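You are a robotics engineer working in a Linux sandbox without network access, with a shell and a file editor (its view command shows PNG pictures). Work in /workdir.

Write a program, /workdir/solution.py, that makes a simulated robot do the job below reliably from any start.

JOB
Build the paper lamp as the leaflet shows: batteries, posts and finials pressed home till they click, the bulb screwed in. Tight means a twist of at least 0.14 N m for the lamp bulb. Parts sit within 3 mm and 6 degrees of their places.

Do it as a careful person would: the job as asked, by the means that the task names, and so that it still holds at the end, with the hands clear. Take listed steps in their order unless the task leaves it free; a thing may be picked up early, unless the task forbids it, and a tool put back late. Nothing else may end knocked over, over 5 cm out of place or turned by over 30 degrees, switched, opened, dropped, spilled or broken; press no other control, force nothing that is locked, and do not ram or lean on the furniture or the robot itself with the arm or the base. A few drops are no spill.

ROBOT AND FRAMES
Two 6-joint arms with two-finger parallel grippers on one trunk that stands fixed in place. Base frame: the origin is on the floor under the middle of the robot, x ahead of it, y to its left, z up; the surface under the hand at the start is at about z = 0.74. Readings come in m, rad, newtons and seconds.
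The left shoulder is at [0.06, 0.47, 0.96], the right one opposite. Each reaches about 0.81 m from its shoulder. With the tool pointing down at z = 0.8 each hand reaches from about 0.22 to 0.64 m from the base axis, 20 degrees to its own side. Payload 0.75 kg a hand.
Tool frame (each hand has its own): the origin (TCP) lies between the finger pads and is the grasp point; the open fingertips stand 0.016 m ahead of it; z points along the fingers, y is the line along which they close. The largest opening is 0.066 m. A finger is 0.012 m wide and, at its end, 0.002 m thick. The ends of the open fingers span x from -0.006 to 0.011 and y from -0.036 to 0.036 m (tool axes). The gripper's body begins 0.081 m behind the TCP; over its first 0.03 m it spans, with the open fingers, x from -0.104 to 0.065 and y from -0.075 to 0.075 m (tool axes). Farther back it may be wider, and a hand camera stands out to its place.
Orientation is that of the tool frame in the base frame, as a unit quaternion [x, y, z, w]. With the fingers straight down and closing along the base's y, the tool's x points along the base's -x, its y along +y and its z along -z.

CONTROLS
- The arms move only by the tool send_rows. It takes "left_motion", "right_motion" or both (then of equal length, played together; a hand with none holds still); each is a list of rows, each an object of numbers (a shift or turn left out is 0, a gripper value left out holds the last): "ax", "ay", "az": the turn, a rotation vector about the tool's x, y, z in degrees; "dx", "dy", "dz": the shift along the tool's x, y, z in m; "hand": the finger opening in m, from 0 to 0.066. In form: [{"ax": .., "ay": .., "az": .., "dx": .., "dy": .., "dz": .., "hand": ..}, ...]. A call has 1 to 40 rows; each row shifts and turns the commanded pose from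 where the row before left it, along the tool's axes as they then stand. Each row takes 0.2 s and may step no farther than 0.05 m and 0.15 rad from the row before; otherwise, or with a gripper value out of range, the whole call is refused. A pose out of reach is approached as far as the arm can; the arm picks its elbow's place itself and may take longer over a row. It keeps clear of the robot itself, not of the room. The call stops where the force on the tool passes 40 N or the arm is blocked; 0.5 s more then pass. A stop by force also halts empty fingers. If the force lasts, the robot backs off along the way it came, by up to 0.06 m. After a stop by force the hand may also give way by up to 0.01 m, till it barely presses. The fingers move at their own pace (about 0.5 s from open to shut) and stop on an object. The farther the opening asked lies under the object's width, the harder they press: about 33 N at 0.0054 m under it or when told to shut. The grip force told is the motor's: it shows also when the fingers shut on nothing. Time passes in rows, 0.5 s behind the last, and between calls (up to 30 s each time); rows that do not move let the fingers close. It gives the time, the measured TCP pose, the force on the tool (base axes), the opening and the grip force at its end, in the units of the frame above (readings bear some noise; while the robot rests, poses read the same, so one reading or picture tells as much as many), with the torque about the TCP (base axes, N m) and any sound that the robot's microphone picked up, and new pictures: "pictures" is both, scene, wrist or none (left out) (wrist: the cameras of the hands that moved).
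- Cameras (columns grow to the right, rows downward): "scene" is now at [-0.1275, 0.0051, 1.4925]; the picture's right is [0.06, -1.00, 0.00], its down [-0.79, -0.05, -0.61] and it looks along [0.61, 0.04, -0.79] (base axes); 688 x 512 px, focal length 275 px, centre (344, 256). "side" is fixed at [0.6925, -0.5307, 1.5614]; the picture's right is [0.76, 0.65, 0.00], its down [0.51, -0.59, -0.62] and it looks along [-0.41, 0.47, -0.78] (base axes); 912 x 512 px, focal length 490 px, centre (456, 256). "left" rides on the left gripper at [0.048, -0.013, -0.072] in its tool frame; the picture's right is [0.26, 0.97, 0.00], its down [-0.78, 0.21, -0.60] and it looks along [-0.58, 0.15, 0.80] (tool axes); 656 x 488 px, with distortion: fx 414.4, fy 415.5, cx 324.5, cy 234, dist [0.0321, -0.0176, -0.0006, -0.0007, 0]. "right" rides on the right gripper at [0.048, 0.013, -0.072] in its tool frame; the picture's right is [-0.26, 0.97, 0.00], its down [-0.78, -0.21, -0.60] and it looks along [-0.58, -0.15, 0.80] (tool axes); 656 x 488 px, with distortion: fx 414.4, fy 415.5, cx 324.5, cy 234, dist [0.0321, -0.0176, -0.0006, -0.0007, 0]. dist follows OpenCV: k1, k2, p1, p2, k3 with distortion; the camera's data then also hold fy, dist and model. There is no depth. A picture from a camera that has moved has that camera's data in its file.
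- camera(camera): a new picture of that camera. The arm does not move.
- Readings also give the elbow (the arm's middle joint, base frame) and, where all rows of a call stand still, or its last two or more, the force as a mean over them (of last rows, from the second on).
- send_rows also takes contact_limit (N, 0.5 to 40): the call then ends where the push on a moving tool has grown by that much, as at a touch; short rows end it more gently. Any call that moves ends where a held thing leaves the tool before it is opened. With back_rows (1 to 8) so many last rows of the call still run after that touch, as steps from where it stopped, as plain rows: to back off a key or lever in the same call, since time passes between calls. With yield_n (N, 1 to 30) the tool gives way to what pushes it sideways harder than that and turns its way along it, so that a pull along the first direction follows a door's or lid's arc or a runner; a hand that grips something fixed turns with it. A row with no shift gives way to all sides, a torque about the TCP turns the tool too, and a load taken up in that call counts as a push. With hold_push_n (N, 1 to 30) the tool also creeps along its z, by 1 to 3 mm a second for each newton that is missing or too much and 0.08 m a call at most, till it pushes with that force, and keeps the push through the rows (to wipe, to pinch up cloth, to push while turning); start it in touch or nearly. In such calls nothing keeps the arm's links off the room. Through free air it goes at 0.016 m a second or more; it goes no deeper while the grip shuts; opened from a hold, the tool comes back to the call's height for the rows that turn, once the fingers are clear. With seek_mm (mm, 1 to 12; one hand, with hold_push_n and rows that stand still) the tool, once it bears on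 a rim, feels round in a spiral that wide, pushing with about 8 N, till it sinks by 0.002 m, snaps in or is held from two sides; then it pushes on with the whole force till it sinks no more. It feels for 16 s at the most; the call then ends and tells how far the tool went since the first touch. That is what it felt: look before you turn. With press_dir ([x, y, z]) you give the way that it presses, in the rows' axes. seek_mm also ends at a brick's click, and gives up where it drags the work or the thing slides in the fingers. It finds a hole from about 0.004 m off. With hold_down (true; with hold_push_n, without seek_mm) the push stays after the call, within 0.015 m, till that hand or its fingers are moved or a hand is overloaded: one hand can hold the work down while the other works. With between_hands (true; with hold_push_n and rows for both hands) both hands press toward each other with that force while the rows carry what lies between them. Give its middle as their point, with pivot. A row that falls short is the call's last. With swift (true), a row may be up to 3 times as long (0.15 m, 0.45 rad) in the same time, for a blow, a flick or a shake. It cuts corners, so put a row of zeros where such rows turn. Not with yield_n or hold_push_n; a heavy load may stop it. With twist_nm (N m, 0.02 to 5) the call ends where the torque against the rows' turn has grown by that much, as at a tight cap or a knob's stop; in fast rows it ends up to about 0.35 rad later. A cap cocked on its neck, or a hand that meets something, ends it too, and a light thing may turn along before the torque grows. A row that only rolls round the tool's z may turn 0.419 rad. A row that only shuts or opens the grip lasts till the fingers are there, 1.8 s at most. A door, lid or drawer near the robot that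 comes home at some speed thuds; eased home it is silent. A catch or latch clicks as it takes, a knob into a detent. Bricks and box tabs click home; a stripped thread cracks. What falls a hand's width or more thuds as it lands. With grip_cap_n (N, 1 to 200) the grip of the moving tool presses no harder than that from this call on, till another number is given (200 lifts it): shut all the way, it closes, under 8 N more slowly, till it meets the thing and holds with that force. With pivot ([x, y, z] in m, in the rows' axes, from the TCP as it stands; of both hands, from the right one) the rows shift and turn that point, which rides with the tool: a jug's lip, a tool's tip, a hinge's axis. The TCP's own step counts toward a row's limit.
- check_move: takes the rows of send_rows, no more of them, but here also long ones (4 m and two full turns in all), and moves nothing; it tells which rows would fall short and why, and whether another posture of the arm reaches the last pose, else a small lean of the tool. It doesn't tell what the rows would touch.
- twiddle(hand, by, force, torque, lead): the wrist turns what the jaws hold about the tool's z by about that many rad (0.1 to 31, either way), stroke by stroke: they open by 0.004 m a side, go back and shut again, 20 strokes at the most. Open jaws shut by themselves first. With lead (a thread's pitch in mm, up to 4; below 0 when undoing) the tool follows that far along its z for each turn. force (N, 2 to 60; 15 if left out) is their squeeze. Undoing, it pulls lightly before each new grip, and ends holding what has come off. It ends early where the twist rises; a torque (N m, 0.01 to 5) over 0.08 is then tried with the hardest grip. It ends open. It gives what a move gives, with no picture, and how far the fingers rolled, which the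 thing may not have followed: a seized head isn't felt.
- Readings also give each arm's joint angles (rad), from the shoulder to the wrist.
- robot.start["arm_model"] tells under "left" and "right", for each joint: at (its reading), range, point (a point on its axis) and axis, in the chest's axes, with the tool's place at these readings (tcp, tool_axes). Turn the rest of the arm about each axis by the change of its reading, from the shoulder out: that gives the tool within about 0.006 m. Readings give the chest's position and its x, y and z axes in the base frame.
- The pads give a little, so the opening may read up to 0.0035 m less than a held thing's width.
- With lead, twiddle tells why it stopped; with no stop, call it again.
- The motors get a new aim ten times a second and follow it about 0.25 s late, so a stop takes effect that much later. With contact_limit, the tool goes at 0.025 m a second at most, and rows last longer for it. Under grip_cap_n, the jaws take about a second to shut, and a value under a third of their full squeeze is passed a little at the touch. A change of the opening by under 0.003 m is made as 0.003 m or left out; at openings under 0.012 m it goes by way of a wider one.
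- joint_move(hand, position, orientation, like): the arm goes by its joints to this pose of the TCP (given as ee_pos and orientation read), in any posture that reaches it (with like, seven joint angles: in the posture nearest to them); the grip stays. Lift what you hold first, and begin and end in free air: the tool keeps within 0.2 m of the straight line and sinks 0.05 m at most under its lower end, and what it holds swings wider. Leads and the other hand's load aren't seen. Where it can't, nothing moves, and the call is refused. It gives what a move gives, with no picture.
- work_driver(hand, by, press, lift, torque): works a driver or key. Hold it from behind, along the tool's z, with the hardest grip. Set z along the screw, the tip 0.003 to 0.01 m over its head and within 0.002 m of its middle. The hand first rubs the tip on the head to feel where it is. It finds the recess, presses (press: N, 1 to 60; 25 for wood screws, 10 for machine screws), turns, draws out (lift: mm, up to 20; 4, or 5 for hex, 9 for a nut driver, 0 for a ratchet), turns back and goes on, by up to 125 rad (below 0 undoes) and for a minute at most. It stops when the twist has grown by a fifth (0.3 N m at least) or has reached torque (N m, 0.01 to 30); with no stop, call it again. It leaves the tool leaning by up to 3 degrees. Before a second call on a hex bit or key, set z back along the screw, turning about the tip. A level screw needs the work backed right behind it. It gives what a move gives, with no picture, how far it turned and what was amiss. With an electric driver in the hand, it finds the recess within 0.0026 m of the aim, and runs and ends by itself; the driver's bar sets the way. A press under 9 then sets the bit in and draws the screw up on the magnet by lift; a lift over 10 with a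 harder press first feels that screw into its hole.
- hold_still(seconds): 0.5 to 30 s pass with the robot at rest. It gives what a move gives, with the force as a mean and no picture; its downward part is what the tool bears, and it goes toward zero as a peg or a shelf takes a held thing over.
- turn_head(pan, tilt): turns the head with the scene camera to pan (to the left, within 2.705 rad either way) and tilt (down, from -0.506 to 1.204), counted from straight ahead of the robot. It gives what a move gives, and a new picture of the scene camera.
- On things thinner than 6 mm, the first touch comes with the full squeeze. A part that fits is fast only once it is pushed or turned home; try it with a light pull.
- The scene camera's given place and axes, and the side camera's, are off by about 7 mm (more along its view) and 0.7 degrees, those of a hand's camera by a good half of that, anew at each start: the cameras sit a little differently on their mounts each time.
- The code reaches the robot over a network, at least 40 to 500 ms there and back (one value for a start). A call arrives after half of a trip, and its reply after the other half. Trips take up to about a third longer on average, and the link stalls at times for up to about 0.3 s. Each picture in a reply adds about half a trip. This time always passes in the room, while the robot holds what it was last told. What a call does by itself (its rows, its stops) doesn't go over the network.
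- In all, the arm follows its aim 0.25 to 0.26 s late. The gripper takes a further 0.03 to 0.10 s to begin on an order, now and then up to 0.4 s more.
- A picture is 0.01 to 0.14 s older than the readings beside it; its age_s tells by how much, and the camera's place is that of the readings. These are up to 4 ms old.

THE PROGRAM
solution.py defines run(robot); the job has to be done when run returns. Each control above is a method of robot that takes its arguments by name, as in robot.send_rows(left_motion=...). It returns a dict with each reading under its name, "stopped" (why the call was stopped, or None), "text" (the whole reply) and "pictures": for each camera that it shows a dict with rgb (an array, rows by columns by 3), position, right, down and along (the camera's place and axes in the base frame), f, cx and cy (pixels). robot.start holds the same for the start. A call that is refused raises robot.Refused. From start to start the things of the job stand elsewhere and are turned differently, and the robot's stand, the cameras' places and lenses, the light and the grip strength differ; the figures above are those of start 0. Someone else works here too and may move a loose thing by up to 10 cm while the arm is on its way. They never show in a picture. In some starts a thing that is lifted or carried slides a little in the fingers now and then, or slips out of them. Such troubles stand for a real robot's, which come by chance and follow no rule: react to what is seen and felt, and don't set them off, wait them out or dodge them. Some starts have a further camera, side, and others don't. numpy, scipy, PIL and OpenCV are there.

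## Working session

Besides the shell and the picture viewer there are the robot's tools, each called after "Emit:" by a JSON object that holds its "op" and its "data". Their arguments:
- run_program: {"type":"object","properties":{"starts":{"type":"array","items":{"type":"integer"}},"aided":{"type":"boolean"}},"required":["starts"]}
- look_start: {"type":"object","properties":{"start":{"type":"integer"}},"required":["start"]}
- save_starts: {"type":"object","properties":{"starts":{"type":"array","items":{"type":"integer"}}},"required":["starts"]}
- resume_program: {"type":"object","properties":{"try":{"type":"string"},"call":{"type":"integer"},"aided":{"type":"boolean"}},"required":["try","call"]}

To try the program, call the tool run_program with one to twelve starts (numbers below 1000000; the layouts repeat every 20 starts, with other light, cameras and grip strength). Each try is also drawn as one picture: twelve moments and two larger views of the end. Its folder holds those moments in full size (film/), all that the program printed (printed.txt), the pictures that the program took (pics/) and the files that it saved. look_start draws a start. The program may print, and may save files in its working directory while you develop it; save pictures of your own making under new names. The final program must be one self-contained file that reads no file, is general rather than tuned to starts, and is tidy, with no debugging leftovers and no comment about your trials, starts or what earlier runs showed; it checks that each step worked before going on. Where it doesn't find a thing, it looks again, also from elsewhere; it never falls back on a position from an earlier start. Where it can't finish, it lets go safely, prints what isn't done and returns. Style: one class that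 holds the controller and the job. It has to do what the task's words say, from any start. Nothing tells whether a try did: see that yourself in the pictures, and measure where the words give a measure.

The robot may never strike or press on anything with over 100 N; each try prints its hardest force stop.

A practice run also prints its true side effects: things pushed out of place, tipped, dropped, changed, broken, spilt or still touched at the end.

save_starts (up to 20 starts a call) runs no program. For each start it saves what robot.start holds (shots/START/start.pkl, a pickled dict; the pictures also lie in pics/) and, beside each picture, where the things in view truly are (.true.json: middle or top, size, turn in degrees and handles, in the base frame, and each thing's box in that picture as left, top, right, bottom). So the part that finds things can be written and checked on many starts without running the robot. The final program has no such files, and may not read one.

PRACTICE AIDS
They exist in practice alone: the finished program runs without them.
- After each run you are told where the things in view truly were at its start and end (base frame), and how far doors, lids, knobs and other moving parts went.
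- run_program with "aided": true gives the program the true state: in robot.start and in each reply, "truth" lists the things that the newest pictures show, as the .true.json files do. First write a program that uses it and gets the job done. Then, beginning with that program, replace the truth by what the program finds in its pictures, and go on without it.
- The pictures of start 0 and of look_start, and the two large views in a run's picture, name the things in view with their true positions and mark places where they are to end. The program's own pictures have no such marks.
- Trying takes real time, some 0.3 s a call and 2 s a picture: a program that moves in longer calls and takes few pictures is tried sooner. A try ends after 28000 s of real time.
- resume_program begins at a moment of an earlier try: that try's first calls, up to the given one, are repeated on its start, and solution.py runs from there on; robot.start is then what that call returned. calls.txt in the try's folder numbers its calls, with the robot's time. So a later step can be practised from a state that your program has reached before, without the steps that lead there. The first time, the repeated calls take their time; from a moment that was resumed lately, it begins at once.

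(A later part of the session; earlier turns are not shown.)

```bash
cd /workdir; sed -n 1,420p src/job.py
```

```text
    def park(self, arm):
        if np.abs(arm.joints - PARKED).max() > 0.1:
            self.travel(arm, PARKED)

    # ------------------------------------------------------------ planning

    @property
    def margin(self):
        """The room that a plan has to leave; less after each setback."""
        return 0.0025 * 0.7 ** self.setbacks

    def best_pose(self, arm, poses, jaws, rise, things, margin):
        """Of these poses of the tool, the merit and number of the one where a part is best taken or left.

        After setbacks chance has a say, so that other ways get tried."""
        options, best = [], None
        skin = np.vstack([fingers_skin(jaws.opening), fingers_skin(jaws.width)])
        for number, T in enumerate(poses):
            stops = [self.joints_for(arm, T)]
            if slack(stops[0]) > 20 * margin:
                stops += [self.joints_for(arm, near) for near in (T @ shift(0, 0, -BACK), shift(0, 0, rise) @ T)]
                if min(map(slack, stops)) > 20 * margin and np.ptp(stops, axis=0).max() < 1.4:
                    luck = self.rng.normal(0, 0.1 * self.setbacks)
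                    options.append((min(*map(slack, stops), 0.4) / 0.4 + 0.2 * slack(stops[0]) + luck, number, stops))
        for ease, number, stops in sorted(options, key=lambda option: -option[0]):
            if best is not None and ease + 1 < best[0]:
                break
            fingers = moved(shift(*(0.0045 * poses[number][2, :3])), skin)
            room = min(self.clearance(arm, q, things, fingers) for q in stops)
            if room > margin and (best is None or ease + min(room / 0.008, 1) > best[0]):
                best = ease + min(room / 0.008, 1), number
        return best

    def picks(self, arm, kind, T, choice, things):
        """The grips out of the choice, each turned its best way, with which the arm can take a part that lies at T."""
        found = []
        for bonus, grip in choice:
            turned = [G for G in kind.ways @ grip if abs(T[2] @ G[:, 1]) < kind.askew and T[2] @ G[:, 2] < 0.2]
            best = self.best_pose(arm, [T @ G for G in turned], jaws_for(kind, grip), kind.lift, things, 0.8 * self.margin)
            if best is not None:
                found.append(Record(merit=best[0] + bonus, arm=arm, grip=turned[best[1]]))
        return found

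    def holds_on(self, part):
        """The ways in which the free hands can take a part."""
        things = self.surroundings(self.left, [part], other_arm=False)
        return [hold for arm in self.arms if arm.held is None
                for hold in self.picks(arm, part.model, placed(part), part.model.grips, things)]

    def ending(self, arm, part, grip, seat, margin):
        """How well the arm can seat a part that it holds so, turned which way, and how far the part slides by itself."""
        kind, things = part.model, self.surroundings(arm, [part], other_arm=False)
        goals = seat @ kind.ways
        for slide in kind.slides:
            poses = [shift(0, 0, slide) @ self.base.T @ goal @ grip for goal in goals]
            best = self.best_pose(arm, poses, jaws_for(kind, grip), kind.hover + 0.02 - slide, things, margin)
            if best is not None:
                return Record(merit=best[0] - 50 * slide, goal=goals[best[1]], slide=slide)
        return None

    def plans(self, part, holds, seat, margin):
        """Ways to get a part to its seat from these holds, each with the step that follows the taking."""
        direct = [Record(merit=hold.merit + end.merit - 4 * hold.arm.stuck, part=part, hold=hold,
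                         step=partial(self.put_in, hold.arm, end.goal, end.slide))
                  for hold in holds for end in [self.ending(hold.arm, part, hold.grip, seat, margin)] if end]
        if not holds or any(plan.hold.arm.stuck < 2 for plan in direct):
            return direct
        ends = [Record(merit=bonus + end.merit, arm=arm, grip=grip) for arm in self.arms for bonus, grip in part.model.grips
                for end in [self.ending(arm, part, grip, seat, self.margin)] if end]
        holds, ends = (sorted(options, key=lambda option: -option.merit) for options in (holds, ends))
        return (self.plan_rests if part.model.lays else self.plan_passes)(part, holds, ends, margin) or direct

    def resting_places(self, part):
        """Chance poses in which the part could rest on a free spot of the mat."""
        kind, things = part.model, self.surroundings(self.left, [part, self.fixtures[0]], other_arm=False)
        spots = [(x, y) for x in np.arange(-0.215, 0.07, 0.015) for y in np.arange(-0.37, 0.38, 0.015)
                 if gap(np.array([[x, y, 0.02, 0.0], [x, y, 0.04, 0.0]]), things, 0.15) > kind.radius + 0.01]
        for _ in range(3000 * bool(spots)):
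            R, height, _ = kind.rests[self.rng.integers(max(kind.lays, 1))]
            yield pose(rz(self.rng.uniform(0, 2 * np.pi)) @ R, (*self.rng.choice(spots), height)) @ shift(*-np.array(kind.heart))

    def layings(self, hold, kind, T, things):
        """The merit and the part's pose, if it can be laid down at T from this hold."""
        squared = pose(rz(np.arctan2(hold.grip[0, 1], hold.grip[1, 1]))) @ hold.grip if len(kind.ways) > 4 else hold.grip
        return [(put.merit, T @ put.grip @ inverse(hold.grip)) for put in self.picks(hold.arm, kind, T, [(0, squared)], things)]

    def plan_rests(self, part, holds, ends, margin):
        """Ways to lay the part down on the mat so that it can be taken anew with one of these grips."""
        kind, things, plans = part.model, self.surroundings(self.left, [part], other_arm=False), []
        for trial, T in enumerate(self.resting_places(part)):
            if len(plans) * trial > 1500:
                break
            hold = holds[int(len(holds) * self.rng.random() ** 2)]
            for merit, rest in self.layings(hold, kind, T, things):
                later = [pick.merit + end.merit for end in ends[:10] for pick in self.picks(end.arm, kind, T, [(0, end.grip)], things)]
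                if later:
                    plans.append(Record(merit=(hold.merit + merit + max(later)) / 2 - 4, part=part, hold=hold,
                                        step=partial(self.lay_down, hold.arm, rest)))
        return plans

    def plan_passes(self, part, holds, ends, margin):
        """Ways to pass the part to the other hand, which takes it with one of these grips."""
        kind, things, plans = part.model, self.surroundings(self.left, [part], other_arm=False), []
        pairs = [(hold, end, grip) for hold in holds for end in ends if end.arm is not hold.arm for grip in kind.ways @ end.grip]
        taker = np.vstack([fingers_skin(kind.opening), GRIPPER_SKIN])
        for hold, end, grip in sorted(pairs, key=lambda pair: -pair[0].merit - pair[1].merit):
            if hold.grip[:3, 2] @ grip[:3, 2] > 0.5:
                continue
            if gap(moved(grip, taker), obstacles(hand_boxes(hold.grip, kind.opening))) < 0.008 + margin:
                continue
            places = []
            for T in (pose(rz(turn), place) for place in MEETING_PLACES for turn in ALL_WAYS):
                stops = [(arm, self.joints_for(arm, T @ G @ shift(0, 0, -back)))
                         for arm, G in ((hold.arm, hold.grip), (end.arm, grip)) for back in (0, BACK)]
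                places.append((min(slack(q) for _, q in stops), T, stops))
            for ease, T, stops in sorted(places, key=lambda place: -place[0])[:12]:
                room = min(gap(moved(T, shell(kind.boxes, 0.02)), things),
                           *(self.clearance(arm, q, things, fingers_skin(kind.opening)) for arm, q in stops))
                if ease > 48 * self.margin and room > 0.02:
                    plans.append(Record(merit=hold.merit + end.merit + min(ease, 0.4) - 4, part=part, hold=hold,
                                        step=partial(self.pass_over, hold.arm, T, grip)))
                    break
            if len(plans) > 3:
                break
        return plans

    def panel_ease(self, T):
        """The joints' slack at the panel that is hardest to reach when the base lies at T."""
        return max(merit + min(slack(self.joints_for(arm, shift(0, 0, height) @ T @ PANEL.seats[0] @ way @ grip)) for height in (0, PANEL.hover))
                   for arm in self.arms for way in PANEL.ways for merit, grip in FAR_PANEL_GRIPS)

    # ------------------------------------------------------------ finding

    def view(self, arm, spot, distance, heading, pitch):
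        """Brings the arm's camera to look at a spot, as near to this direction as it gets."""
        wish = rz(heading) @ ry(pitch) @ [1, 0, 0]
        self.travel(arm, self.vantage(arm, [spot], distance, lambda along: 4 * along @ wish), OPEN)

    def visit(self, spot, pitch):
        """Brings a free hand near enough to look at a spot from a chance side, and tells which hand."""
        arm = self.left if spot[1] + self.rng.normal(0, 0.06) > 0 else self.right
        arm = arm if arm.held is None else self.other(arm)
        self.attempt(self.view, arm, spot, 0.25, self.rng.uniform(0, 2 * np.pi), pitch)
        return arm

    def survey(self):
        """Finds the kit and the loose parts, and learns the arms' errors on the way."""
        self.locate_kit()
        for arm in self.arms:
            self.attempt(self.park, arm)
        for arm in self.arms:
            for number, (x, y, distance, heading, pitch) in enumerate(SURVEY):
                self.attempt(self.view, arm, (x, -arm.side * y, 0.035), distance, arm.side * heading, pitch)
                if number == 0:
                    self.measure_mount(arm)
                self.scan(arm)
            self.attempt(self.park, arm)
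        for kind in self.wanted():
            self.search_for(kind)

    def search_for(self, kind, near=()):
        """Looks for a missing part, first at these places, then all over the mat from changing sides."""
        spots = [place[:2] for place in near] * 3 + [(x, y) for y in (0, -0.2, -0.38, 0.2, 0.36) for x in (-0.16, 0.02)] * 2
        for x, y in spots:
            if not among(kind, self.wanted()):
                break
            self.scan(self.visit((x, y, 0.02), 1.25))

    def find_again(self, part, seat):
        """Seeks a part that has gone astray: where it last rested or in its seat if it was over these, else anywhere."""
        kind, last = part.model, apply(placed(part), part.model.heart)
        part.astray, part.missed, part.parent = False, 0, None
        goal = self.base.T @ self.nearest_way(part, seat)
        for T, sunk in ((shift(0, 0, 0.003) @ goal, 0.004), (part.origin, 0.001)):
            heart = apply(T, kind.heart)
            for _ in range(3 * (np.hypot(*(heart - last)[:2]) < 0.02)):
                part.T = T
                arm = self.visit(heart + [0, 0, 0.8 * kind.heart[2]], 0.8)
                self.doubt(part, variances(0.001, 0.001, sunk, 0.02, 0.02, 0.02))
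                if self.borne_out(self.look(arm, focus=[part]), part, 0.55):
                    part.origin = part.T
                    return
        if kind is PANEL:
            part.astray = True
            raise RuntimeError('a panel is not in sight')
        self.parts = [other for other in self.parts if other is not part]
        self.search_for(kind, [last])

    def find_base(self, *poses):
        """Finds the base anew: at one of these poses, or else anywhere near."""
        doubt, nearly = variances(0.008, 0.008, 1e-4, 1e-4, 1e-4, 0.08), variances(0.002, 0.002, 2e-4, 0.001, 0.001, 0.02)
        for _ in range(3):
            chance = [self.base.T @ nudge(self.rng.normal(0, (0.05, 0.05, 0, 0, 0, 0.15))) for _ in range(60)]
            arm = self.visit(self.base.T[:3, 3], 1.1)
            self.loosen(self.base, variances(0.003, 0.003, 0, 0, 0, 0.04))
            result = self.pin_down([arm], self.base, [(0.6, T, doubt) for T in (*poses, *chance)], nearly)
            self.note('base', self.base.T[:3, 3], logm(self.base.T[:3, :3]))
            if self.borne_out(result, self.base, 0.55):
                self.base.astray = False
                return
        raise RuntimeError('the base is not in sight')

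    def see_held(self, arm, slide=0.0003, turn=0.005, alone=False):
        """Finds anew how the part lies in the jaws, allowing for a slight slide and turn, and for a sudden large one."""
        part = arm.held
        if self.has_dropped(arm):
            raise RuntimeError(f'the {part.model.name} slipped out of the jaws')
        self.loosen(part, self.pad_doubt(part, slide, turn))
        wide, pad = self.pad_doubt(part, 0.008, 0.25), shift(*PAD)
        rivals = [(0.75, part.T, self.pad_doubt(part, 0.004, 0.08)), (0.45, part.T, wide)]
        rivals += [(0.3, pad @ pose(ry(turn)) @ inverse(pad) @ part.T, wide) for turn in (0.5, -0.5, 1, -1, 1.5, -1.5)]
        return self.pin_down([arm] if alone else self.arms, part, rivals, self.pad_doubt(part, 0.001, 0.02, 0.0004, part.model.twist))

    def watch(self, arm, goal):
        """Brings the other hand's camera to see the held part enter its seat, from beside this hand."""
        kind, other, across = arm.held.model, self.other(arm), arm.tool.T[:3, 1]
        arm.course = [self.over(arm, goal, height) for height in np.arange(0, kind.hover, 0.04)]
        marks = apply(self.base.T @ goal, [(x, 0, kind.entry + z) for x in (-kind.span, kind.span) for z in (0.002, 0.015)])
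        self.relax(arm)
        for distance in (0.15 + kind.span, 0.26 + kind.span):
            with suppress(RuntimeError):
                self.travel(other, self.vantage(other, marks, distance,
                                                lambda along: 1.5 * abs(along @ across) - 2 * abs(along[2] + 0.45), [arm.held]), OPEN)
                break
        else:
            self.note('no observer')
            self.park(other)
        share, amount = support(self.see_held(arm, 0.002, 0.04), [self.base])
        self.note('base share', share, amount)
        if amount > 60 and share < 0.25:
            self.base.astray = True
            raise RuntimeError('the base is not where it was')

    def nearest_way(self, part, seat):
        R = (inverse(self.base.T) @ placed(part))[:3, :3]
        return max(seat @ part.model.ways, key=lambda goal: (goal[:3, :3] * R).sum())

    def misfit(self, part, seat):
        """How far the part is beside and above its seat and how much it is askew; and whether it is on its way in."""
        D = inverse(self.base.T @ self.nearest_way(part, seat)) @ placed(part)
        beside, above = np.hypot(*D[:2, 3]), D[2, 3]
        askew = np.arccos(min(D[2, 2], 1)) if len(part.model.ways) > 4 else np.linalg.norm(logm(D[:3, :3]))
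        if beside < 0.02:
            self.note('misfit', part.model.name, (D[:3, 3] * 1e3).round(1), (logm(D[:3, :3]) * 1e3).round(0))
        return Record(beside=beside, above=above, askew=askew, inside=above < part.model.entry - 0.003 and beside < 0.005 and askew < 0.2)

    # ------------------------------------------------------------ handling

    @staticmethod
    def has_dropped(arm):
        return arm.held is not None and arm.width < max(0.4 * arm.jaws.width, arm.jaws.width - 0.006)

    def shut(self, arm, jaws):
        """Shuts the jaws, and tells whether a thing of the expected width is between them."""
        arm.jaws = jaws
        self.send(arm, [{'hand': 0.0}], grip_cap_n=jaws.squeeze)
        self.note('closed', arm.width)
        return max(0.4 * jaws.width, jaws.width - 0.004) < arm.width < jaws.width + 0.003

    def grasp(self, arm, part, grip):
        """Comes up to the part, sees that it is there, and shuts the jaws on it."""
        kind, jaws, giver = part.model, jaws_for(part.model, grip), self.holder(part)
        self.travel(arm, self.joints_for(arm, placed(part) @ grip @ shift(0, 0, -BACK)), jaws.opening)
        for back in (BACK, 0.015):
            if back < BACK:
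                self.glide(arm, placed(part) @ grip @ shift(0, 0, -back), rest=1)
            if giver:
                self.see_held(giver, 0.001, 0.02)
                continue
            if part.loose or back == BACK:
                self.loosen(part, self.resting_doubt(kind, part.T, 0.002, 0.04) if part.loose else variances(kind.play))
            result = self.look(arm, focus=[part])
            if part.loose and back == BACK and among(kind, (FINIAL, POST)) and self.reconsider(result.sights[0].view, part):
                raise RuntimeError(f'the {kind.name} lies another way round than it seemed')
            if not self.borne_out(result, part, (0.4 if part.loose else 0.27) * 0.9 ** self.setbacks, if_hidden=True):
                part.astray = True
                raise RuntimeError(f'the {kind.name} is not where it was')
        self.settle(arm, placed(part) @ grip)
        self.note('at part', arm.name, (apply(arm.tool.T, PAD) - apply(placed(part) @ grip, PAD)) * 1e3)
        if not self.shut(arm, jaws):
            part.astray = not giver
            raise RuntimeError(f'the jaws missed the {kind.name}')

    def attach(self, arm, part, grip):
        """Enters a part as held. The jaws have centred it and squared it to the pads."""
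        pad = shift(*PAD)
        error = offset(arm.tool.T @ pad, placed(part) @ grip @ pad) * [1, 0, 1, 0, 1, 0]
        part.T, part.parent, arm.held = pad @ nudge(error) @ inverse(grip @ pad), arm.tool, part
        self.doubt(part, self.pad_doubt(part, 0.001, 0.02, 0.0004, part.model.twist))

    def let_go(self, arm):
        """Opens the jaws and draws the hand back along its fingers."""
        self.relax(arm, REST_FORCE * (arm.held is not None))
        self.send(arm, [{'hand': min(max(arm.jaws.opening, arm.width + 0.008), OPEN)}, {}])
        part, arm.held, arm.jaws, arm.course, arm.stuck = arm.held, None, None, [], 0
        if part is not None:
            part.T, part.parent, part.clicked = placed(part), None, self.clicked
            self.doubt(part, variances([0.0015] * 3, [0.02] * 3))
        self.attempt(self.glide, arm, arm.tool.T @ shift(0, 0, -BACK))

    def take(self, arm, part, grip):
        self.park(self.other(arm))
        self.grasp(arm, part, grip)
        part.origin, self.clicked = placed(part), False
        self.attach(arm, part, grip)

    def lift(self, arm):
        """Lifts the held part clear of what is round it. If it sticks, it is let go."""
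        part, start = arm.held, arm.tool.T.copy()
        things, skin = self.surroundings(arm), moved(placed(part), shell(part.model.boxes, 0.012))
        height = next((height for height in np.arange(part.model.lift, 0.2, 0.01) if gap(moved(shift(0, 0, height), skin), things) > 0.003
                       or height > part.model.hover + 0.01), part.model.lift)
        for goal in np.linspace(0, height, int(height / 0.02) + 2)[1:]:
            reply = self.glide(arm, shift(0, 0, goal) @ start, step=0.004, free=False)
            self.note('lift', goal, (arm.tool.T - start)[:3, 3] * 1e3, reply[arm.name + '_force'])
            if not self.has_dropped(arm) and (reply['stopped'] or arm.tool.T[2, 3] < start[2, 3] + goal - 0.009):
                self.glide(arm, start, step=0.004, free=False)
                self.let_go(arm)
                part.astray = True
                raise RuntimeError(f'the {part.model.name} sticks')
            if self.has_dropped(arm):
                break
        self.see_held(arm, 0.001, 0.03, alone=True)

    def lay_down(self, arm, rest):
        part = arm.held
        self.travel(arm, self.joints_for(arm, shift(0, 0, part.model.lift) @ rest @ inverse(part.T)))
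        self.see_held(arm, 0.001, 0.03, alone=True)
        self.glide(arm, shift(0, 0, 0.008) @ rest @ inverse(part.T), free=False)
        self.glide(arm, shift(0, 0, -0.002) @ rest @ inverse(part.T), step=0.003, rest=1, free=False)
        self.let_go(arm)
        part.T, part.origin, part.loose = rest, rest, True
        self.doubt(part, self.resting_doubt(part.model, rest, 0.003, 0.08))
        part.astray = not self.borne_out(self.look(arm, focus=[part]), part, 0.4)

    def pass_over(self, giver, place, grip):
        part, taker = giver.held, self.other(giver)
        self.travel(giver, self.joints_for(giver, place @ inverse(part.T)))
        self.relax(giver)
        self.see_held(giver, 0.001, 0.03, alone=True)
        giver.course = [giver.tool.T]
        self.grasp(taker, part, grip)
        self.attach(taker, part, grip)
        giver.held = None
        self.let_go(giver)
        self.see_held(taker, 0.0005, 0.02)
        taker.course = [taker.tool.T]
        self.park(giver)

    def over(self, arm, goal, height):
        """The pose of the tool that holds its part this high over the goal; a round part keeps its turn."""
        D = shift(0, 0, height) @ self.base.T @ goal
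        if len(arm.held.model.ways) > 4:
            D[:3, :3] = upright(placed(arm.held))[:3, :3]
        return D @ inverse(arm.held.T)

    def press(self, arm, force):
        """Presses the held part straight down for a moment, and sees where that has left it."""
        self.play(arm, [arm.joints] * 4, rest=2, force=np.linspace(0.25, 1, 4) * force, free=False, tries=1)
        self.note('pressed', force, self.reply[arm.name + '_force'], self.reply[arm.name + '_wrist_torque'], self.clicked)
        self.relax(arm, REST_FORCE)
        self.loosen(self.base, variances(0.0005, 0.0005, 0, 0, 0, 0.004))
        self.see_held(arm, 0.0007, 0.02)

    def thread(self, arm, goal, height, stray):
        """Lowers the held part through the opening that it meets at this height, and tells whether it went in."""
        part, aside = arm.held, shift(*self.rng.normal(0, stray, 2), 0)
        for _ in range(2):
            if self.misfit(part, goal).askew > 0.25:
                raise RuntimeError(f'the {part.model.name} has turned in the jaws')
            self.glide(arm, self.over(arm, goal, height + 0.007), step=0.005, rest=1)
            self.see_held(arm)
            if self.misfit(part, goal).beside < 0.0015:
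                break
        depth = np.clip(0.08 * height, 0.007, 0.012)
        self.glide(arm, *(aside @ self.over(arm, goal, height + way) for way in (0.0055, -depth)), step=0.002, rest=1, free=False)
        self.see_held(arm, 0.0007, 0.03)
        for force, least in ((5, -0.002), (9, 0.001)):
            fit = self.misfit(part, goal)
            if least < height - fit.above < 0.005 and fit.beside < 0.003 and not self.clicked:
                self.press(arm, force)
        fit = self.misfit(part, goal)
        if self.clicked or (fit.above < height - 0.0045 and fit.beside < 0.004 and fit.askew < 0.15):
            return True
        self.note('RETRY')
        self.glide(arm, shift(0, 0, height + 0.005 - min(fit.above, height)) @ arm.tool.T, step=0.004, free=False)
        self.see_held(arm, 0.0007, 0.03)
        return False

    def put_in(self, arm, goal, slide):
        """Brings the held part over its seat, threads it in and sends it home."""
        kind = arm.held.model
        self.travel(arm, self.joints_for(arm, shift(0, 0, kind.hover + 0.022) @ self.base.T @ goal @ inverse(arm.held.T)))
        self.clicked = False
        self.watch(arm, goal)
        for height in sorted({kind.hover, kind.entry}, reverse=True):
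            if not any(self.thread(arm, goal, height, 0.0004 * attempt) for attempt in range(5)):
                raise RuntimeError(f'the {kind.name} does not go in')
        if kind is BULB:
            return self.let_go(arm)
        self.send_home(arm, goal, slide)

    def send_home(self, arm, goal, slide=0):
        """Lowers a part that has entered its seat to the bottom, presses it home, lets go and checks."""
        part, kind = arm.held, arm.held.model
        above = self.misfit(part, goal).above
        while above > slide + (0.005 if kind.push else 0.002) and not self.clicked:
            step = min(above - slide, 0.032)
            self.glide(arm, self.over(arm, goal, above - step), step=0.004, rest=1, free=False)
            self.see_held(arm, 0.0007, 0.02)
            before, above = above, self.misfit(part, goal).above
            if before - above < 0.5 * step:
                break
        for force in np.array([1, 1.35, 1.7, 2.1]) * kind.push if kind.push else (4, 8):
            fit = self.misfit(part, goal)
            if not fit.inside or (self.clicked if kind.push else fit.above < 0.001 + 1.4 * slide):
                break
            self.press(arm, force)
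        if not self.clicked and self.misfit(part, goal).above > kind.entry - 0.003:
```

```bash
cd /workdir; sed -n 420,680p src/job.py
```

```text
        if not self.clicked and self.misfit(part, goal).above > kind.entry - 0.003:
            raise RuntimeError(f'the {kind.name} does not go down')
        self.let_go(arm)
        part.loose, part.origin, part.pushes = False, part.T, part.pushes + 1
        seated = variances([0.001] * 3, [0.01] * 3)
        part.astray = not self.borne_out(self.pin_down(self.arms, part, [(0.85, self.base.T @ goal, seated)], seated), part, 0.25)

    def is_home(self, part, seat):
        fit = self.misfit(part, seat)
        if part.model is BULB or not fit.inside:
            return False
        if part.model.push:
            return part.clicked or (part.pushes > 1 and fit.above < 0.0008)
        return fit.above < 0.002 + 0.0003 * part.pushes and fit.beside < 0.003 and fit.askew < 0.08

    def fix(self, part, seat):
        """Enters a part as built in."""
        part.T, part.parent, part.done = self.nearest_way(part, seat), self.base, True
        self.doubt(part, variances([0.0003] * 3, [0.004] * 3))
        self.note('DONE', part.model.name)

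    def swing(self, arm, T, bulb, width, margin, steps=18, aside=np.zeros(3)):
        """Joint readings that swing the tool from T clockwise round the socket, and a little aside, as far as the arm gets."""
        things, path = self.surroundings(arm, [bulb], other_arm=False), []
        for step in range(steps):
            turn = self.base.T @ pose(rz(-0.14 * step)) @ inverse(self.base.T)
            q = self.joints_for(arm, shift(*(aside * min(step / 4, 1))) @ turn @ T)
            if slack(q) < margin or self.clearance(arm, q, things, fingers_skin(width)) < 0.006:
                break
            if path and np.abs(q - path[-1]).max() > 0.45:
                break
            path.append(q)
        return path

    def stroke(self, arm, bulb, steps, place):
        """Turns the bulb once, bearing down and drawing the base back to its place. Tells the twist at the end, friction and all."""
        path = self.swing(arm, arm.tool.T, bulb, BULB.width, 0.04, steps, np.clip(place - self.base.T[:3, 3], -0.002, 0.002) * [1, 1, 0])
        if len(path) < 4:
            raise RuntimeError('there is no room to turn the bulb')
        reply = self.play(arm, [arm.joints] * 2 + path, rest=3, force=5, free=False)
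        torque = np.array(reply[arm.name + '_wrist_torque'])
        twist = torque @ (UP - forward(arm.side, arm.joints)[:3, 2]) / 2
        self.note('stroke', len(path), twist, reply[arm.name + '_force'], torque, arm.width, 'q2', min(q[2] for q in path), 'base', self.base.T[:2, 3], logm(self.base.T[:3, :3])[2])
        return None if reply['stopped'] else twist

    def screw_in(self, bulb, seat):
        """Turns the bulb stroke by stroke till the pads slip on it against a twist well beyond what is asked."""
        bulb.T, bulb.parent, bulb.loose = shift(0, 0, self.misfit(bulb, seat).above) @ seat, self.base, False
        starts = [(sum(min(q[2] / NEARLY_STRAIGHT, 1) for q in self.swing(arm, placed(bulb) @ grip, bulb, BULB.opening, 0.18))
                   - 6 * np.hypot(*grip[:2, 2]), arm, grip)
                  for arm in self.arms for _, first in BULB_TURNING_GRIPS for grip in BULB.ways @ first]
        _, arm, grip = max(starts, key=lambda start: start[0] + self.rng.normal(0, self.setbacks))
        self.park(self.other(arm))
        self.doubt(bulb, variances(0.0005, 0.0005, 0.0015, 0.02, 0.02, 0.001))
        self.grasp(arm, bulb, grip)
        twists, tight, place = [], 0, self.base.T[:3, 3]
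        for _ in range(36):
            steps = 8 if tight or self.misfit(bulb, seat).above < 0.0006 else 18
            twist = self.stroke(arm, bulb, steps, place)
            self.relax(arm)
            self.send(arm, [{'hand': BULB.opening}])
            if twist is not None:
                twists.append(twist)
                usual = np.median(twists[:max(len(twists) - 1 - tight, 1)]) if len(twists) > 3 else 0.15
                tight = tight + 1 if twist > min(usual, 0.25) + 0.17 else 0
                start = self.base.T @ shift(*bulb.T[:3, 3]) @ grip
                self.play(arm, self.swing(arm, start, bulb, BULB.opening, 0.05, steps)[::-2] or [arm.joints], rest=1)
            self.loosen(self.base, variances(0.0015, 0.0015, 0, 0, 0, 0.03))
            self.loosen(bulb, variances(0, 0, 0.0015, 0.003, 0.003, 0))
            self.look(arm, focus=[self.base, bulb])
            if tight >= 2 and self.misfit(bulb, seat).above < 0.0025 + 0.0005 * (tight - 2):
                self.let_go(arm)
                return self.fix(bulb, seat)
            self.settle(arm, self.base.T @ shift(*bulb.T[:3, 3]) @ grip)
            if not self.shut(arm, BULB):
                bulb.astray = True
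                raise RuntimeError('the jaws missed the bulb')
        raise RuntimeError('the bulb does not get tight')

    def base_way(self, goal):
        """The poses of the base as it is first slid and then turned to the goal."""
        slid = pose(self.base.T[:3, :3], goal[:3, 3])
        return [self.base.T, slid, slid @ nudge(offset(slid, goal) / 2), goal]

    def better_place(self):
        """A pose near the base's first one that brings the far panel within easier reach, if there is need and room."""
        ease, now = self.panel_ease(self.base.T), logm(self.base.T[:3, :3])[2]
        self.note('ease', ease)
        if ease > 0.22:
            return None
        built = [part for part in self.parts if rides_on(part, self.base)]
        things, skin = self.surroundings(self.left, built + self.fixtures[:1], other_arm=False), shell(BASE.boxes, 0.012)
        goals = [(ease + 0.02, None)]
        for (x, y), turn in product(BASE_SHIFTS, np.arange(-4, 6) * 0.092):
            goal = pose(rz(turn), (x, y, self.base.T[2, 3]))
            room = min(gap(moved(T, skin), things) for T in self.base_way(goal)[1:])
            if room > 0.005:
                effort = np.linalg.norm((goal - self.base.T)[:2, 3]) + 0.1 * abs(turn - now)
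                goals.append((min(self.panel_ease(goal), 0.32) - effort + 3 * min(room, 0.015) - 0.045, goal))
        return max(goals, key=lambda option: option[0])[1]

    def base_holds(self, goal):
        """The ways to hold the base on its way. The arm bears it best with the elbow well bent, and not bending further."""
        things = self.surroundings(self.left, [self.base], other_arm=False)
        for arm, grip in [(arm, G) for arm in self.arms if arm.held is None for _, grip in BASE.grips for G in BASE.ways @ grip]:
            stops = np.array([self.joints_for(arm, T @ grip) for T in self.base_way(goal)])
            if min(map(slack, stops)) > 24 * self.margin and np.ptp(stops, axis=0).max() < 1.5:
                best = self.best_pose(arm, [self.base.T @ grip], BASE, 0.0, things, self.margin)
                if best is not None:
                    bending = np.maximum(np.diff(stops[1:, 2]) + 0.005, 0).sum()
                    yield Record(merit=best[0] + 3 * min(*stops[:, 2], 1.0) - 15 * bending, arm=arm, grip=grip)

    def make_room(self):
        """Shifts and turns the base a little while the far panel is out of easy reach."""
        for _ in range(3):
            goal = self.better_place()
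            if goal is None:
                return
            self.note('ROOM', goal[:3, 3], logm(goal[:3, :3]), self.panel_ease(goal))
            hold = max(self.base_holds(goal), key=lambda hold: hold.merit, default=None)
            if hold is None:
                raise RuntimeError('the base is out of reach')
            self.note('HOLD', hold.arm.name, hold.grip[:3, 2], *[self.joints_for(hold.arm, T @ hold.grip).round(2) for T in self.base_way(goal)])
            self.move_base(hold.arm, hold.grip, goal)

    def move_base(self, arm, grip, goal):
        """Takes the base by its socket, slides it, and turns it with most of its weight off the mat."""
        self.park(self.other(arm))
        self.grasp(arm, self.base, grip)
        way, up = self.base_way(goal), shift(0, 0, 0.003)
        _, slid, _, end = way @ inverse(self.base.T) @ arm.tool.T
        self.base.astray = True
        for T, pull in ((slid, 3), (up @ slid, 6), (up @ end, 6), (end, 0)):
            for _ in range(3):
                if not self.glide(arm, T, step=0.003, rest=2, force=-pull, free=False, tries=1)['stopped']:
                    break
            self.note('carried', (T - arm.tool.T)[:3, 3] * 1e3, logm(T[:3, :3] @ arm.tool.T[:3, :3].T), self.reply[arm.name + '_force'])
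        self.base.T = goal
        self.let_go(arm)
        self.find_base(*way[::-1])

    # ------------------------------------------------------------ the job

    def attempt(self, step, *arguments):
        """Does a step, and tells whether it went through."""
        try:
            step(*arguments)
            return True
        except (RuntimeError, np.linalg.LinAlgError, self.robot.Refused) as trouble:
            print(f'Setback: {trouble}.')
            self.note('SETBACK', trouble)
            return False

    def free_hands(self, seat=None):
        """Opens jaws that have nothing to carry."""
        for arm in self.arms:
            arm.course = []
            if self.has_dropped(arm):
                arm.held.astray = True
            if arm.jaws is not None:
                if arm.held is None or arm.held.astray or (seat is not None and self.misfit(arm.held, seat).inside):
                    self.let_go(arm)

    def advance(self, kind, seat):
        """Does the next step toward getting a part of this kind into the seat, from wherever things are."""
        self.free_hands(seat)
        for part in self.parts[1:]:
            if not part.done:
                self.loosen(part, 0.1 * variances(part.model.play))
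        if self.base.astray:
            self.find_base()
        for part in [part for part in self.parts if part.astray]:
            self.find_again(part, seat)
        spare = [part for part in self.parts if part.model is kind and not part.done]
        for arm in self.arms:
            if arm.held is not None:
                if kind is BULB and self.setbacks < 3:
                    self.make_room()
                return self.carry_on(arm, seat)
        for part in spare:
            if self.is_home(part, seat):
                return self.fix(part, seat)
            if self.misfit(part, seat).inside:
                return self.screw_in(part, seat) if kind is BULB else self.push_again(part, seat)
        plans = [plan for part in spare for plan in self.plans(part, self.holds_on(part), seat, self.margin)]
        if not plans:
            self.search_for(kind)
            raise RuntimeError(f'no {kind.name} is within reach')
        plan = max(plans, key=lambda plan: plan.merit)
        self.note('TAKE', kind.name, plan.part.T[:3, 3], plan.hold.arm.name, 'z', plan.hold.grip[:3, 2], 'at', apply(plan.hold.grip, PAD), plan.step.func.__name__, plan.merit)
        self.take(plan.hold.arm, plan.part, plan.hold.grip)
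        self.lift(plan.hold.arm)

    def carry_on(self, arm, seat):
        """Does the best next step with the part in the hand."""
        plans = self.plans(arm.held, [Record(merit=0, arm=arm, grip=inverse(arm.held.T))], seat, 0.0)
        arm.stuck += 1
        if not plans:
            raise RuntimeError(f'no way leads on with the {arm.held.model.name}')
        plan = max(plans, key=lambda plan: plan.merit)
        self.note('STEP', plan.step.func.__name__, arm.name, plan.merit, plan.step.args[-1] if plan.step.func == self.put_in else '')
        plan.step()

    def push_again(self, part, seat):
        """Grips a part that is in its seat but not home and pushes it on; if that is no use, takes it out."""
        hold = max(self.holds_on(part), key=lambda hold: hold.merit, default=None)
        if hold is None:
            raise RuntimeError(f'the {part.model.name} is not home and cannot be gripped')
        self.note('AGAIN', part.model.name, part.pushes)
        goal, part.loose = self.nearest_way(part, seat), False
        self.take(hold.arm, part, hold.grip)
        if part.pushes > 2:
            part.pushes = 0
            return self.lift(hold.arm)
        self.watch(hold.arm, goal)
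        self.send_home(hold.arm, goal)

    def built(self, kind):
        return sum(part.model is kind and part.done for part in self.parts)

    def install(self, kind, number):
        self.setbacks = 0
        for _ in range(45):
            self.setbacks += not self.attempt(self.advance, kind, kind.seats[number])
            if self.built(kind) > number:
                return
            if self.setbacks > 12:
                break
        raise RuntimeError(f'{kind.name} {number + 1} could not be put in')

    def put_away(self, arm):
        """Lays the held part back where it came from, or else on a free spot of the mat."""
        part, hold = arm.held, Record(arm=arm, grip=inverse(arm.held.T))
        things = self.surroundings(arm, other_arm=False)
        for T in [part.origin, *self.resting_places(part)]:
            for _, rest in self.layings(hold, part.model, T, things):
                if self.attempt(self.lay_down, arm, rest) or arm.held is None or self.has_dropped(arm):
                    return

    def assemble(self):
        self.survey()
        self.attempt(self.make_room)
        for kind in STEPS:
            for number in range(len(kind.seats)):
                self.install(kind, number)

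    def build(self):
        """Does the job, and leaves the hands empty and clear."""
        finished = self.attempt(self.assemble)
        self.attempt(self.free_hands)
        for arm in self.arms:
            if arm.held is not None:
                self.attempt(self.put_away, arm)
        self.attempt(self.free_hands)
        for arm in self.arms:
            if self.base is not None:
                self.attempt(self.park, arm)
        missing = [f'{len(kind.seats) - self.built(kind)} x {kind.name}' for kind in STEPS if self.built(kind) < len(kind.seats)]
        print('The lamp is built.' if finished else f'Not put in: {", ".join(missing)}.')
```

```bash
cd /workdir; sed -n 1,330p src/core.py
```

```text
# ---------------------------------------------------------------- the controller and the job

TABLE_HEIGHT = 0.749
ROOT, ZERO, FLEX, WOBBLE = slice(0, 6), slice(6, 12), slice(12, 15), slice(15, 21)
WOBBLE_SIGMAS = np.array([0.0005] * 3 + [0.002] * 3)
FIT_FLOOR = np.array([0.0001] * 3 + [0.0007] * 3)
SURVEY = [(-0.03, 0.05, 0.33, 0.7, 1.0), (0, 0, 0.25, 1.5, 0.9), (0, 0, 0.25, 0.0, 0.8), (-0.15, 0, 0.28, 0.4, 1.3),
          (-0.15, 0.25, 0.33, 0.0, 1.45), (-0.02, 0.25, 0.3, -0.5, 1.1), (-0.02, 0.33, 0.3, 1.0, 1.1)]
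MEETING_PLACES = [(x, y, z) for x in (-0.16, -0.08) for y in (-0.06, 0.04) for z in (0.08, 0.16, 0.24)]
PARKED = np.array([0.75, -0.45, 1.75, 0.0, 1.65, 0.4])
REST_FORCE, NEARLY_STRAIGHT, MOST_LAG = 2.5, 0.8, 0.02


def camera_pose(picture):
    u, _, vt = np.linalg.svd(np.array([picture['right'], picture['down'], picture['along']]).T)
    return pose(u @ vt, picture['position'])


def bore_agrees(view, T):
    """1 if the end of a finial at T that faces the camera is open or shut as it should be, -1 if not, 0 if none faces it."""
    seen = inverse(placed(view.camera)) @ T
    eye = inverse(seen)[:3, 3] - FINIAL.heart
    if abs(eye[2]) < 0.3 * np.linalg.norm(eye):
        return 0
    circle, end = np.c_[np.cos(ALL_WAYS), np.sin(ALL_WAYS), 0 * ALL_WAYS], UP * 0.0212 * (eye[2] > 0)
    middle, rim = (np.median(sample(view.tone, pixels(view, apply(seen, end + r * circle)))[:, 2]) for r in (0.002, 0.0053))
    return 1 if (rim - middle > 0.45) == (eye[2] < 0) else -1


class LampBuilder:
    def __init__(self, robot):
        self.robot = robot
        self.rng = np.random.default_rng(0)
        self.covariance = np.zeros((0, 0))
        self.frames = []
        self.stand = shift(-0.5, 0, -TABLE_HEIGHT)
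        self.arms = self.left, self.right = [self.make_arm(name) for name in SIDE]
        self.fixtures = [node(model=GROUND), node(model=HOLDERS)]
        self.parts = []
        self.base = None
        self.clicked = False
        self.setbacks = 0
        self.berth = 0.018
        self.take_readings(robot.start)

    # ------------------------------------------------------------ what is known, and how well

    def enlist(self, covariance):
        """Makes room in the filter for further unknowns and tells where they are."""
        slot = len(self.covariance) + np.arange(len(covariance))
        self.covariance = np.pad(self.covariance, (0, len(slot)))
        self.covariance[np.ix_(slot, slot)] = covariance
        return slot

    def doubt(self, frame, covariance):
        """Forgets how well the place of a frame was known."""
        if frame.slot is None:
            frame.slot = self.enlist(covariance)
            self.frames.append(frame)
        self.covariance[frame.slot] = self.covariance[:, frame.slot] = 0
        self.covariance[np.ix_(frame.slot, frame.slot)] = covariance + 1e-10 * np.eye(6)

    def loosen(self, frame, covariance):
        """Allows for a frame having moved a little."""
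        self.covariance[np.ix_(frame.slot, frame.slot)] += covariance

    def make_arm(self, name):
        start, side = self.robot.start, SIDE[name]
        build = start['arm_model'][name]
        shoulder = shift(*np.add(start['chest position'], build['point'][1]))
        read = pose(Rotation.from_quat(start[name + '_orientation']).as_matrix(), start[name + '_ee_pos'])
        read[:3, :3] = forward(side, np.delete(build['at'], 2))[:3, :3]
        mount = inverse(read) @ camera_pose(start['pictures'][name])
        tool = node(model=GRIPPER)
        arm = Record(name=name, side=side, shoulder=shoulder, mount=mount, tool=tool, camera=node(mount.copy(), tool),
                     fingers=[node(parent=tool, model=one) for one in FINGERS], errors=np.zeros(21), held=None, course=[],
                     joints=np.delete(build['at'], 2), aim=np.delete(build['at'], 2), anchored=False, width=OPEN,
                     learnt=np.zeros((2, 6)), usual=np.zeros((2, 6)), jaws=None, stuck=0)
        arm.slot = self.enlist(variances([0.014, 0.014, 0.005], [0.008, 0.008, 0.012], [0.018, 0.01, 0.01, 0.04, 0.025, 0.03],
                                         [0.003, 0.01, 0.01], WOBBLE_SIGMAS))
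        self.doubt(arm.camera, variances([0.0035] * 3, [0.006] * 3))
        return arm

    def root(self, arm):
        return self.stand @ arm.shoulder @ nudge(arm.errors[ROOT])

    def joint_errors(self, arm, q):
        return arm.errors[ZERO] + np.r_[0, 0, arm.errors[FLEX] * weight_torques(arm.side, q)[2:5], 0]

    def tool_at(self, arm, q):
        """Where the tool truly is when the joints read so."""
        return self.root(arm) @ forward(arm.side, q + self.joint_errors(arm, q)) @ nudge(arm.errors[WOBBLE])

    def joints_for(self, arm, T):
        """What the joints read when the tool truly is there."""
        true = backward(arm.side, inverse(self.root(arm)) @ T @ inverse(nudge(arm.errors[WOBBLE])))
        read = true - self.joint_errors(arm, true - arm.errors[ZERO])
        return read if true[2] > ELBOW_OFFSET + 0.05 else np.r_[read[:2], 0, read[3:]]

    def set_joints(self, arm, q):
        """Takes a new reading of the joints; what was learnt of the tool's small local error fades with the way."""
        kept = np.exp(-np.abs(q - arm.joints).max() / 0.5 - 0.02)
        slot = arm.slot[WOBBLE]
        arm.errors[WOBBLE] *= kept
        self.covariance[slot] *= kept
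        self.covariance[:, slot] *= kept
        self.covariance[slot, slot] += (1 - kept ** 2) * WOBBLE_SIGMAS ** 2
        arm.joints = q
        arm.tool.T = self.tool_at(arm, q)

    def listen(self, reply):
        for line in reply.get('text', '').splitlines():
            for sound in line.partition('heard:')[2].replace(',', ' ').split():
                self.clicked = 'snap' in sound or 'click' in sound or (self.clicked and 'pop' not in sound)

    def take_readings(self, reply):
        self.listen(reply)
        for arm in self.arms:
            q = np.delete(reply[arm.name + '_joint angles'], 2)
            miss = reply[arm.name + '_ee_pos'] - (arm.shoulder @ forward(arm.side, q))[:3, 3]
            J = jacobian(arm.side, q)[:3]
            self.set_joints(arm, q + J.T @ np.linalg.solve(J @ J.T + 0.003 * np.eye(3), miss))
            arm.width = reply[arm.name + '_grip_width']
            for side, one in zip((-1, 1), arm.fingers):
                one.T = shift(0, side * arm.width / 2, 0)

    def sensitivity(self, free):
        """How a step of each of these frames follows from the filter's unknowns."""
        G = np.zeros((6 * len(free), len(self.covariance)))
        for k, frame in enumerate(free):
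            rows = G[6 * k:6 * k + 6]
            arm = next((arm for arm in self.arms if arm.tool is frame), None)
            if arm is None:
                rows[:, frame.slot] = np.eye(6)
                continue
            q = arm.joints + self.joint_errors(arm, arm.joints)
            T = forward(arm.side, q)
            J = adjoint(pose(T[:3, :3].T)) @ jacobian(arm.side, q)
            rows[:, arm.slot] = np.c_[adjoint(inverse(T)), J, (J * weight_torques(arm.side, q))[:, 2:5], np.eye(6)]
        return G

    def uncertainty(self, free):
        G = self.sensitivity(free)
        return G @ self.covariance @ G.T

    def absorb(self, free, start, posterior):
        """Takes a fit of the free frames, begun at these poses, into the filter."""
        G = self.sensitivity(free)
        prior, unit = G @ self.covariance @ G.T, np.eye(len(G))
        step = np.concatenate([offset(T, frame.T) for T, frame in zip(start, free)])
        information = np.linalg.inv(posterior) - np.linalg.inv(prior)
        floor = np.linalg.inv(unit + information * np.tile(FIT_FLOOR, len(free)) ** 2)
        gain = self.covariance @ G.T @ np.linalg.inv(unit + floor @ information @ prior) @ floor
        change = gain @ np.linalg.solve(posterior, step)
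        self.covariance -= gain @ information @ G @ self.covariance
        self.covariance = (self.covariance + self.covariance.T) / 2
        for T, frame in zip(start, free):
            frame.T = T
        for frame in self.frames:
            frame.T = frame.T @ nudge(change[frame.slot])
        for arm in self.arms:
            arm.errors += change[arm.slot]
            arm.tool.T = self.tool_at(arm, arm.joints)

    def holder(self, part):
        return next((arm for arm in self.arms if arm.held is part), None)

    def add_part(self, kind, T, covariance, loose=False):
        part = node(T, model=kind)
        vars(part).update(loose=loose, origin=T, astray=False, missed=0, clicked=False, pushes=0, done=False)
        self.doubt(part, covariance)
        self.parts.append(part)
        return part

    def resting_doubt(self, kind, T, across, turn):
        """The covariance of a part that rests on something level."""
        A = adjoint(inverse(T) @ pose(at=apply(T, kind.heart)))
        return A @ variances(across, across, 0.001, 0.04, 0.04, turn) @ A.T

    def pad_doubt(self, part, slide, turn, across=0.0001, twist=0.002):
        """The covariance of a part that may have slid and turned between the pads."""
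        A = adjoint(inverse(part.T) @ shift(*PAD))
        return A @ variances(slide, across, slide, twist, turn, twist) @ A.T

    # ------------------------------------------------------------ seeing

    def bodies(self):
        return self.fixtures + self.parts + [body for arm in self.arms for body in (arm.tool, *arm.fingers)]

    def snap(self, arm):
        reply = self.robot.camera(camera=arm.name)
        self.listen(reply)
        picture = reply['pictures'][arm.name]
        self.set_joints(arm, backward(arm.side, inverse(arm.shoulder) @ camera_pose(picture) @ inverse(arm.mount)))
        view = make_view(picture, arm.camera)
        view.arm = arm
        return view

    def scene(self, view, traced=(), without=None):
        return view, [body for body in self.bodies() if body is not view.arm.tool and body is not without], traced

    def refit(self, scenes, free, sought=(), least=0.4, reaches=(6, 4, 2.5)):
        """Fits the free frames to the scenes, and keeps the fit if the pictures bear it out.

        Each of sought is a frame that may be far off, with the bodies by which it is found."""
        start, covariance = [frame.T.copy() for frame in free], self.uncertainty(free)
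        for frame, marks in sought:
            sights = [edges(view, shown, [body for body in shown if marks(body)]) for view, shown, _ in scenes]
            search(sights, [frame], self.uncertainty([frame]), self.rng)
        result = fit(scenes, free, start, covariance, reaches)
        steady = self.fixtures + [part for part in self.parts if not part.loose]
        result.good = max(support(result)[0], support(result, steady)[0]) > least
        if result.good:
            self.absorb(free, start, result.covariance)
        else:
            for T, frame in zip(start, free):
                frame.T = T
        return result

    def register(self, views, focus=()):
        """Improves the places of the hands and the parts by these views; those in focus may be far off.

        A loose part that fails to show twice running has been moved."""
        landmarks = self.fixtures + [part for part in self.parts if not self.holder(part) and not among(part, focus)]
        sought = [(view.arm.tool, lambda body: among(body, landmarks)) for view in views
                  if np.diag(self.uncertainty([view.arm.tool]))[3:].max() > 0.006 ** 2]
        sought += [(part, lambda body, part=part: body is part) for part in focus]
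        scenes = [self.scene(view, self.fixtures + self.parts + self.other(view.arm).fingers) for view in views]
        result = self.refit(scenes, [arm.tool for arm in self.arms] + [view.camera for view in views] + self.parts, sought)
        for part in self.parts:
            share, amount = support(result, [part])
            if result.good and amount > 12 and part.loose and not self.holder(part):
                part.missed = part.missed + 1 if share < 0.12 else 0
                part.astray = part.astray or part.missed > 1
        return result

    def pin_down(self, arms, part, rivals, nearly):
        """Fits a part to new pictures, and tries rival poses while that is poorly borne out.

        A rival is the share that makes it needless, the pose and its doubt. One that wins is known nearly."""
        views = [self.snap(arm) for arm in arms]
        result = self.register(views, [part])
        scenes = [self.scene(view, [body for body in self.parts if rides_on(body, part)]) for view in views]
        for enough, T, doubt in rivals:
            share, amount = support(result, [part])
            if share > enough:
                break
            kept, part.T = part.T, T
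            search([edges(*scene) for scene in scenes], [part], doubt, self.rng)
            better, more = support(fit(scenes, [part], [T], doubt), [part])
            self.note('rival', share, amount, better, more, (offset(kept, part.T) * 1e3).round(1))
            if better > max(share + 0.1, 0.45) and more > 0.6 * amount:
                self.note('JUMP')
                self.doubt(part, nearly)
                result = self.register(views, [part])
            else:
                part.T = kept
        return result

    def measure_mount(self, arm):
        """Finds how the camera sits on the hand from the outlines of the fingers at several openings."""
        scenes = []
        for width in (0.02, 0.04, OPEN):
            self.send(arm, [{'hand': width}])
            fingers = [node(one.T, arm.tool, one.model) for one in arm.fingers]
            scenes.append((self.snap(arm), fingers, fingers))
        for _ in range(4):
            result = self.refit(scenes, [arm.camera], [(arm.camera, lambda body: True)], 0.7, (10, 6, 4, 2.5))
            if result.good:
                break
        return result

    def look(self, *arms, focus=()):
        return self.register([self.snap(arm) for arm in arms], focus)

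    @staticmethod
    def borne_out(result, part, least, if_hidden=False):
        share, amount = support(result, [part])
        return result.good and (share > least if amount > 6 else if_hidden)

    def wanted(self):
        return [kind for kind, count in STOCK if sum(part.model is kind for part in self.parts) < count]

    def landing(self, eye, ray):
        """Where a line of sight passes just over the base, the mat or the table, and the height of that ground."""
        for ground, middle, half in ((BASE_TOP, self.base.T, (0.076, 0.076)), (0.0, shift(-0.07, 0, 0), (0.17, 0.41))):
            spot = eye + ray * (ground + 0.01 - eye[2]) / min(ray[2], -1e-6)
            if (np.abs(apply(inverse(middle), spot)[:2]) < half).all():
                return spot, ground
        return spot, TABLE_TOP

    def balance(self, view):
        """Sets the view's white balance by the mat. Gives a grid of pixels, and the model's material and body at each."""
        grid = np.stack(np.meshgrid(*(np.arange(1.0, n - 1, 3) for n in view.size)), -1)
        bodies = self.scene(view)[1]
        _, material, _, owner = (a.reshape(*grid.shape[:2], -1)[..., 0] for a in cast(view, bodies, grid.reshape(-1, 2)))
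        mat = material == MATERIAL['mat']
        view.balance = np.median(sample(view.tone, grid)[mat], 0) if mat.sum() > 300 else None
        return grid, material, owner

    def discover(self, view):
        """Seeks the missing parts in patches of their colour that the model does not explain."""
        C = placed(view.camera)
        for kind in self.wanted():
            grid, material, owner = self.balance(view)
            if view.balance is None:
                return
            on_base = (owner == len(self.fixtures)) & (material == MATERIAL['wood']) & (kind.colour != 'wood')
            mask = unlikeness(view, grid).argmin(-1) == MATERIAL[kind.colour]
            mask &= on_base | np.isin(material, (MATERIAL['mat'], MATERIAL['table']))
            mask = cv2.morphologyEx(mask.astype(np.uint8), cv2.MORPH_OPEN, np.ones((2, 2), np.uint8), anchor=(0, 0))
            _, _, stats, middles = cv2.connectedComponentsWithStats(mask)
            for area, middle in sorted(zip(stats[1:, 4], middles[1:] * 3 + 2.5), key=lambda patch: -patch[0])[:12]:
                ray = C[:3, :3] @ np.r_[(middle - view.centre) / view.f, 1]
                spot, _ = self.landing(C[:3, 3], ray)
                size = area * (3 * (spot - C[:3, 3]) @ C[:3, 2] / view.f[0]) ** 2 / kind.area
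                if -0.3 < spot[0] < 0.16 and -0.55 < spot[1] < 0.45 and 0.25 < size < 2.5 and among(kind, self.wanted()):
                    best = self.guesses(view, kind, ray)[0]
                    if best.share > 0.62:
                        self.add_part(kind, best.T, self.resting_doubt(kind, best.T, 0.0015, 0.05), loose=True)

    def guesses(self, view, kind, ray, without=None):
        """A part fitted to the picture in each way of resting on this line of sight, the best first."""
        bodies, eye, found = self.scene(view, without=without)[1], placed(view.camera)[:3, 3], []
        spot, ground = self.landing(eye, ray)
        spread = 0.45 * max(kind.radius - 0.055, 0)
        patch = surround(view, bodies, spot, kind.radius + 0.012 + spread)
        for R, height, turns in kind.rests:
```

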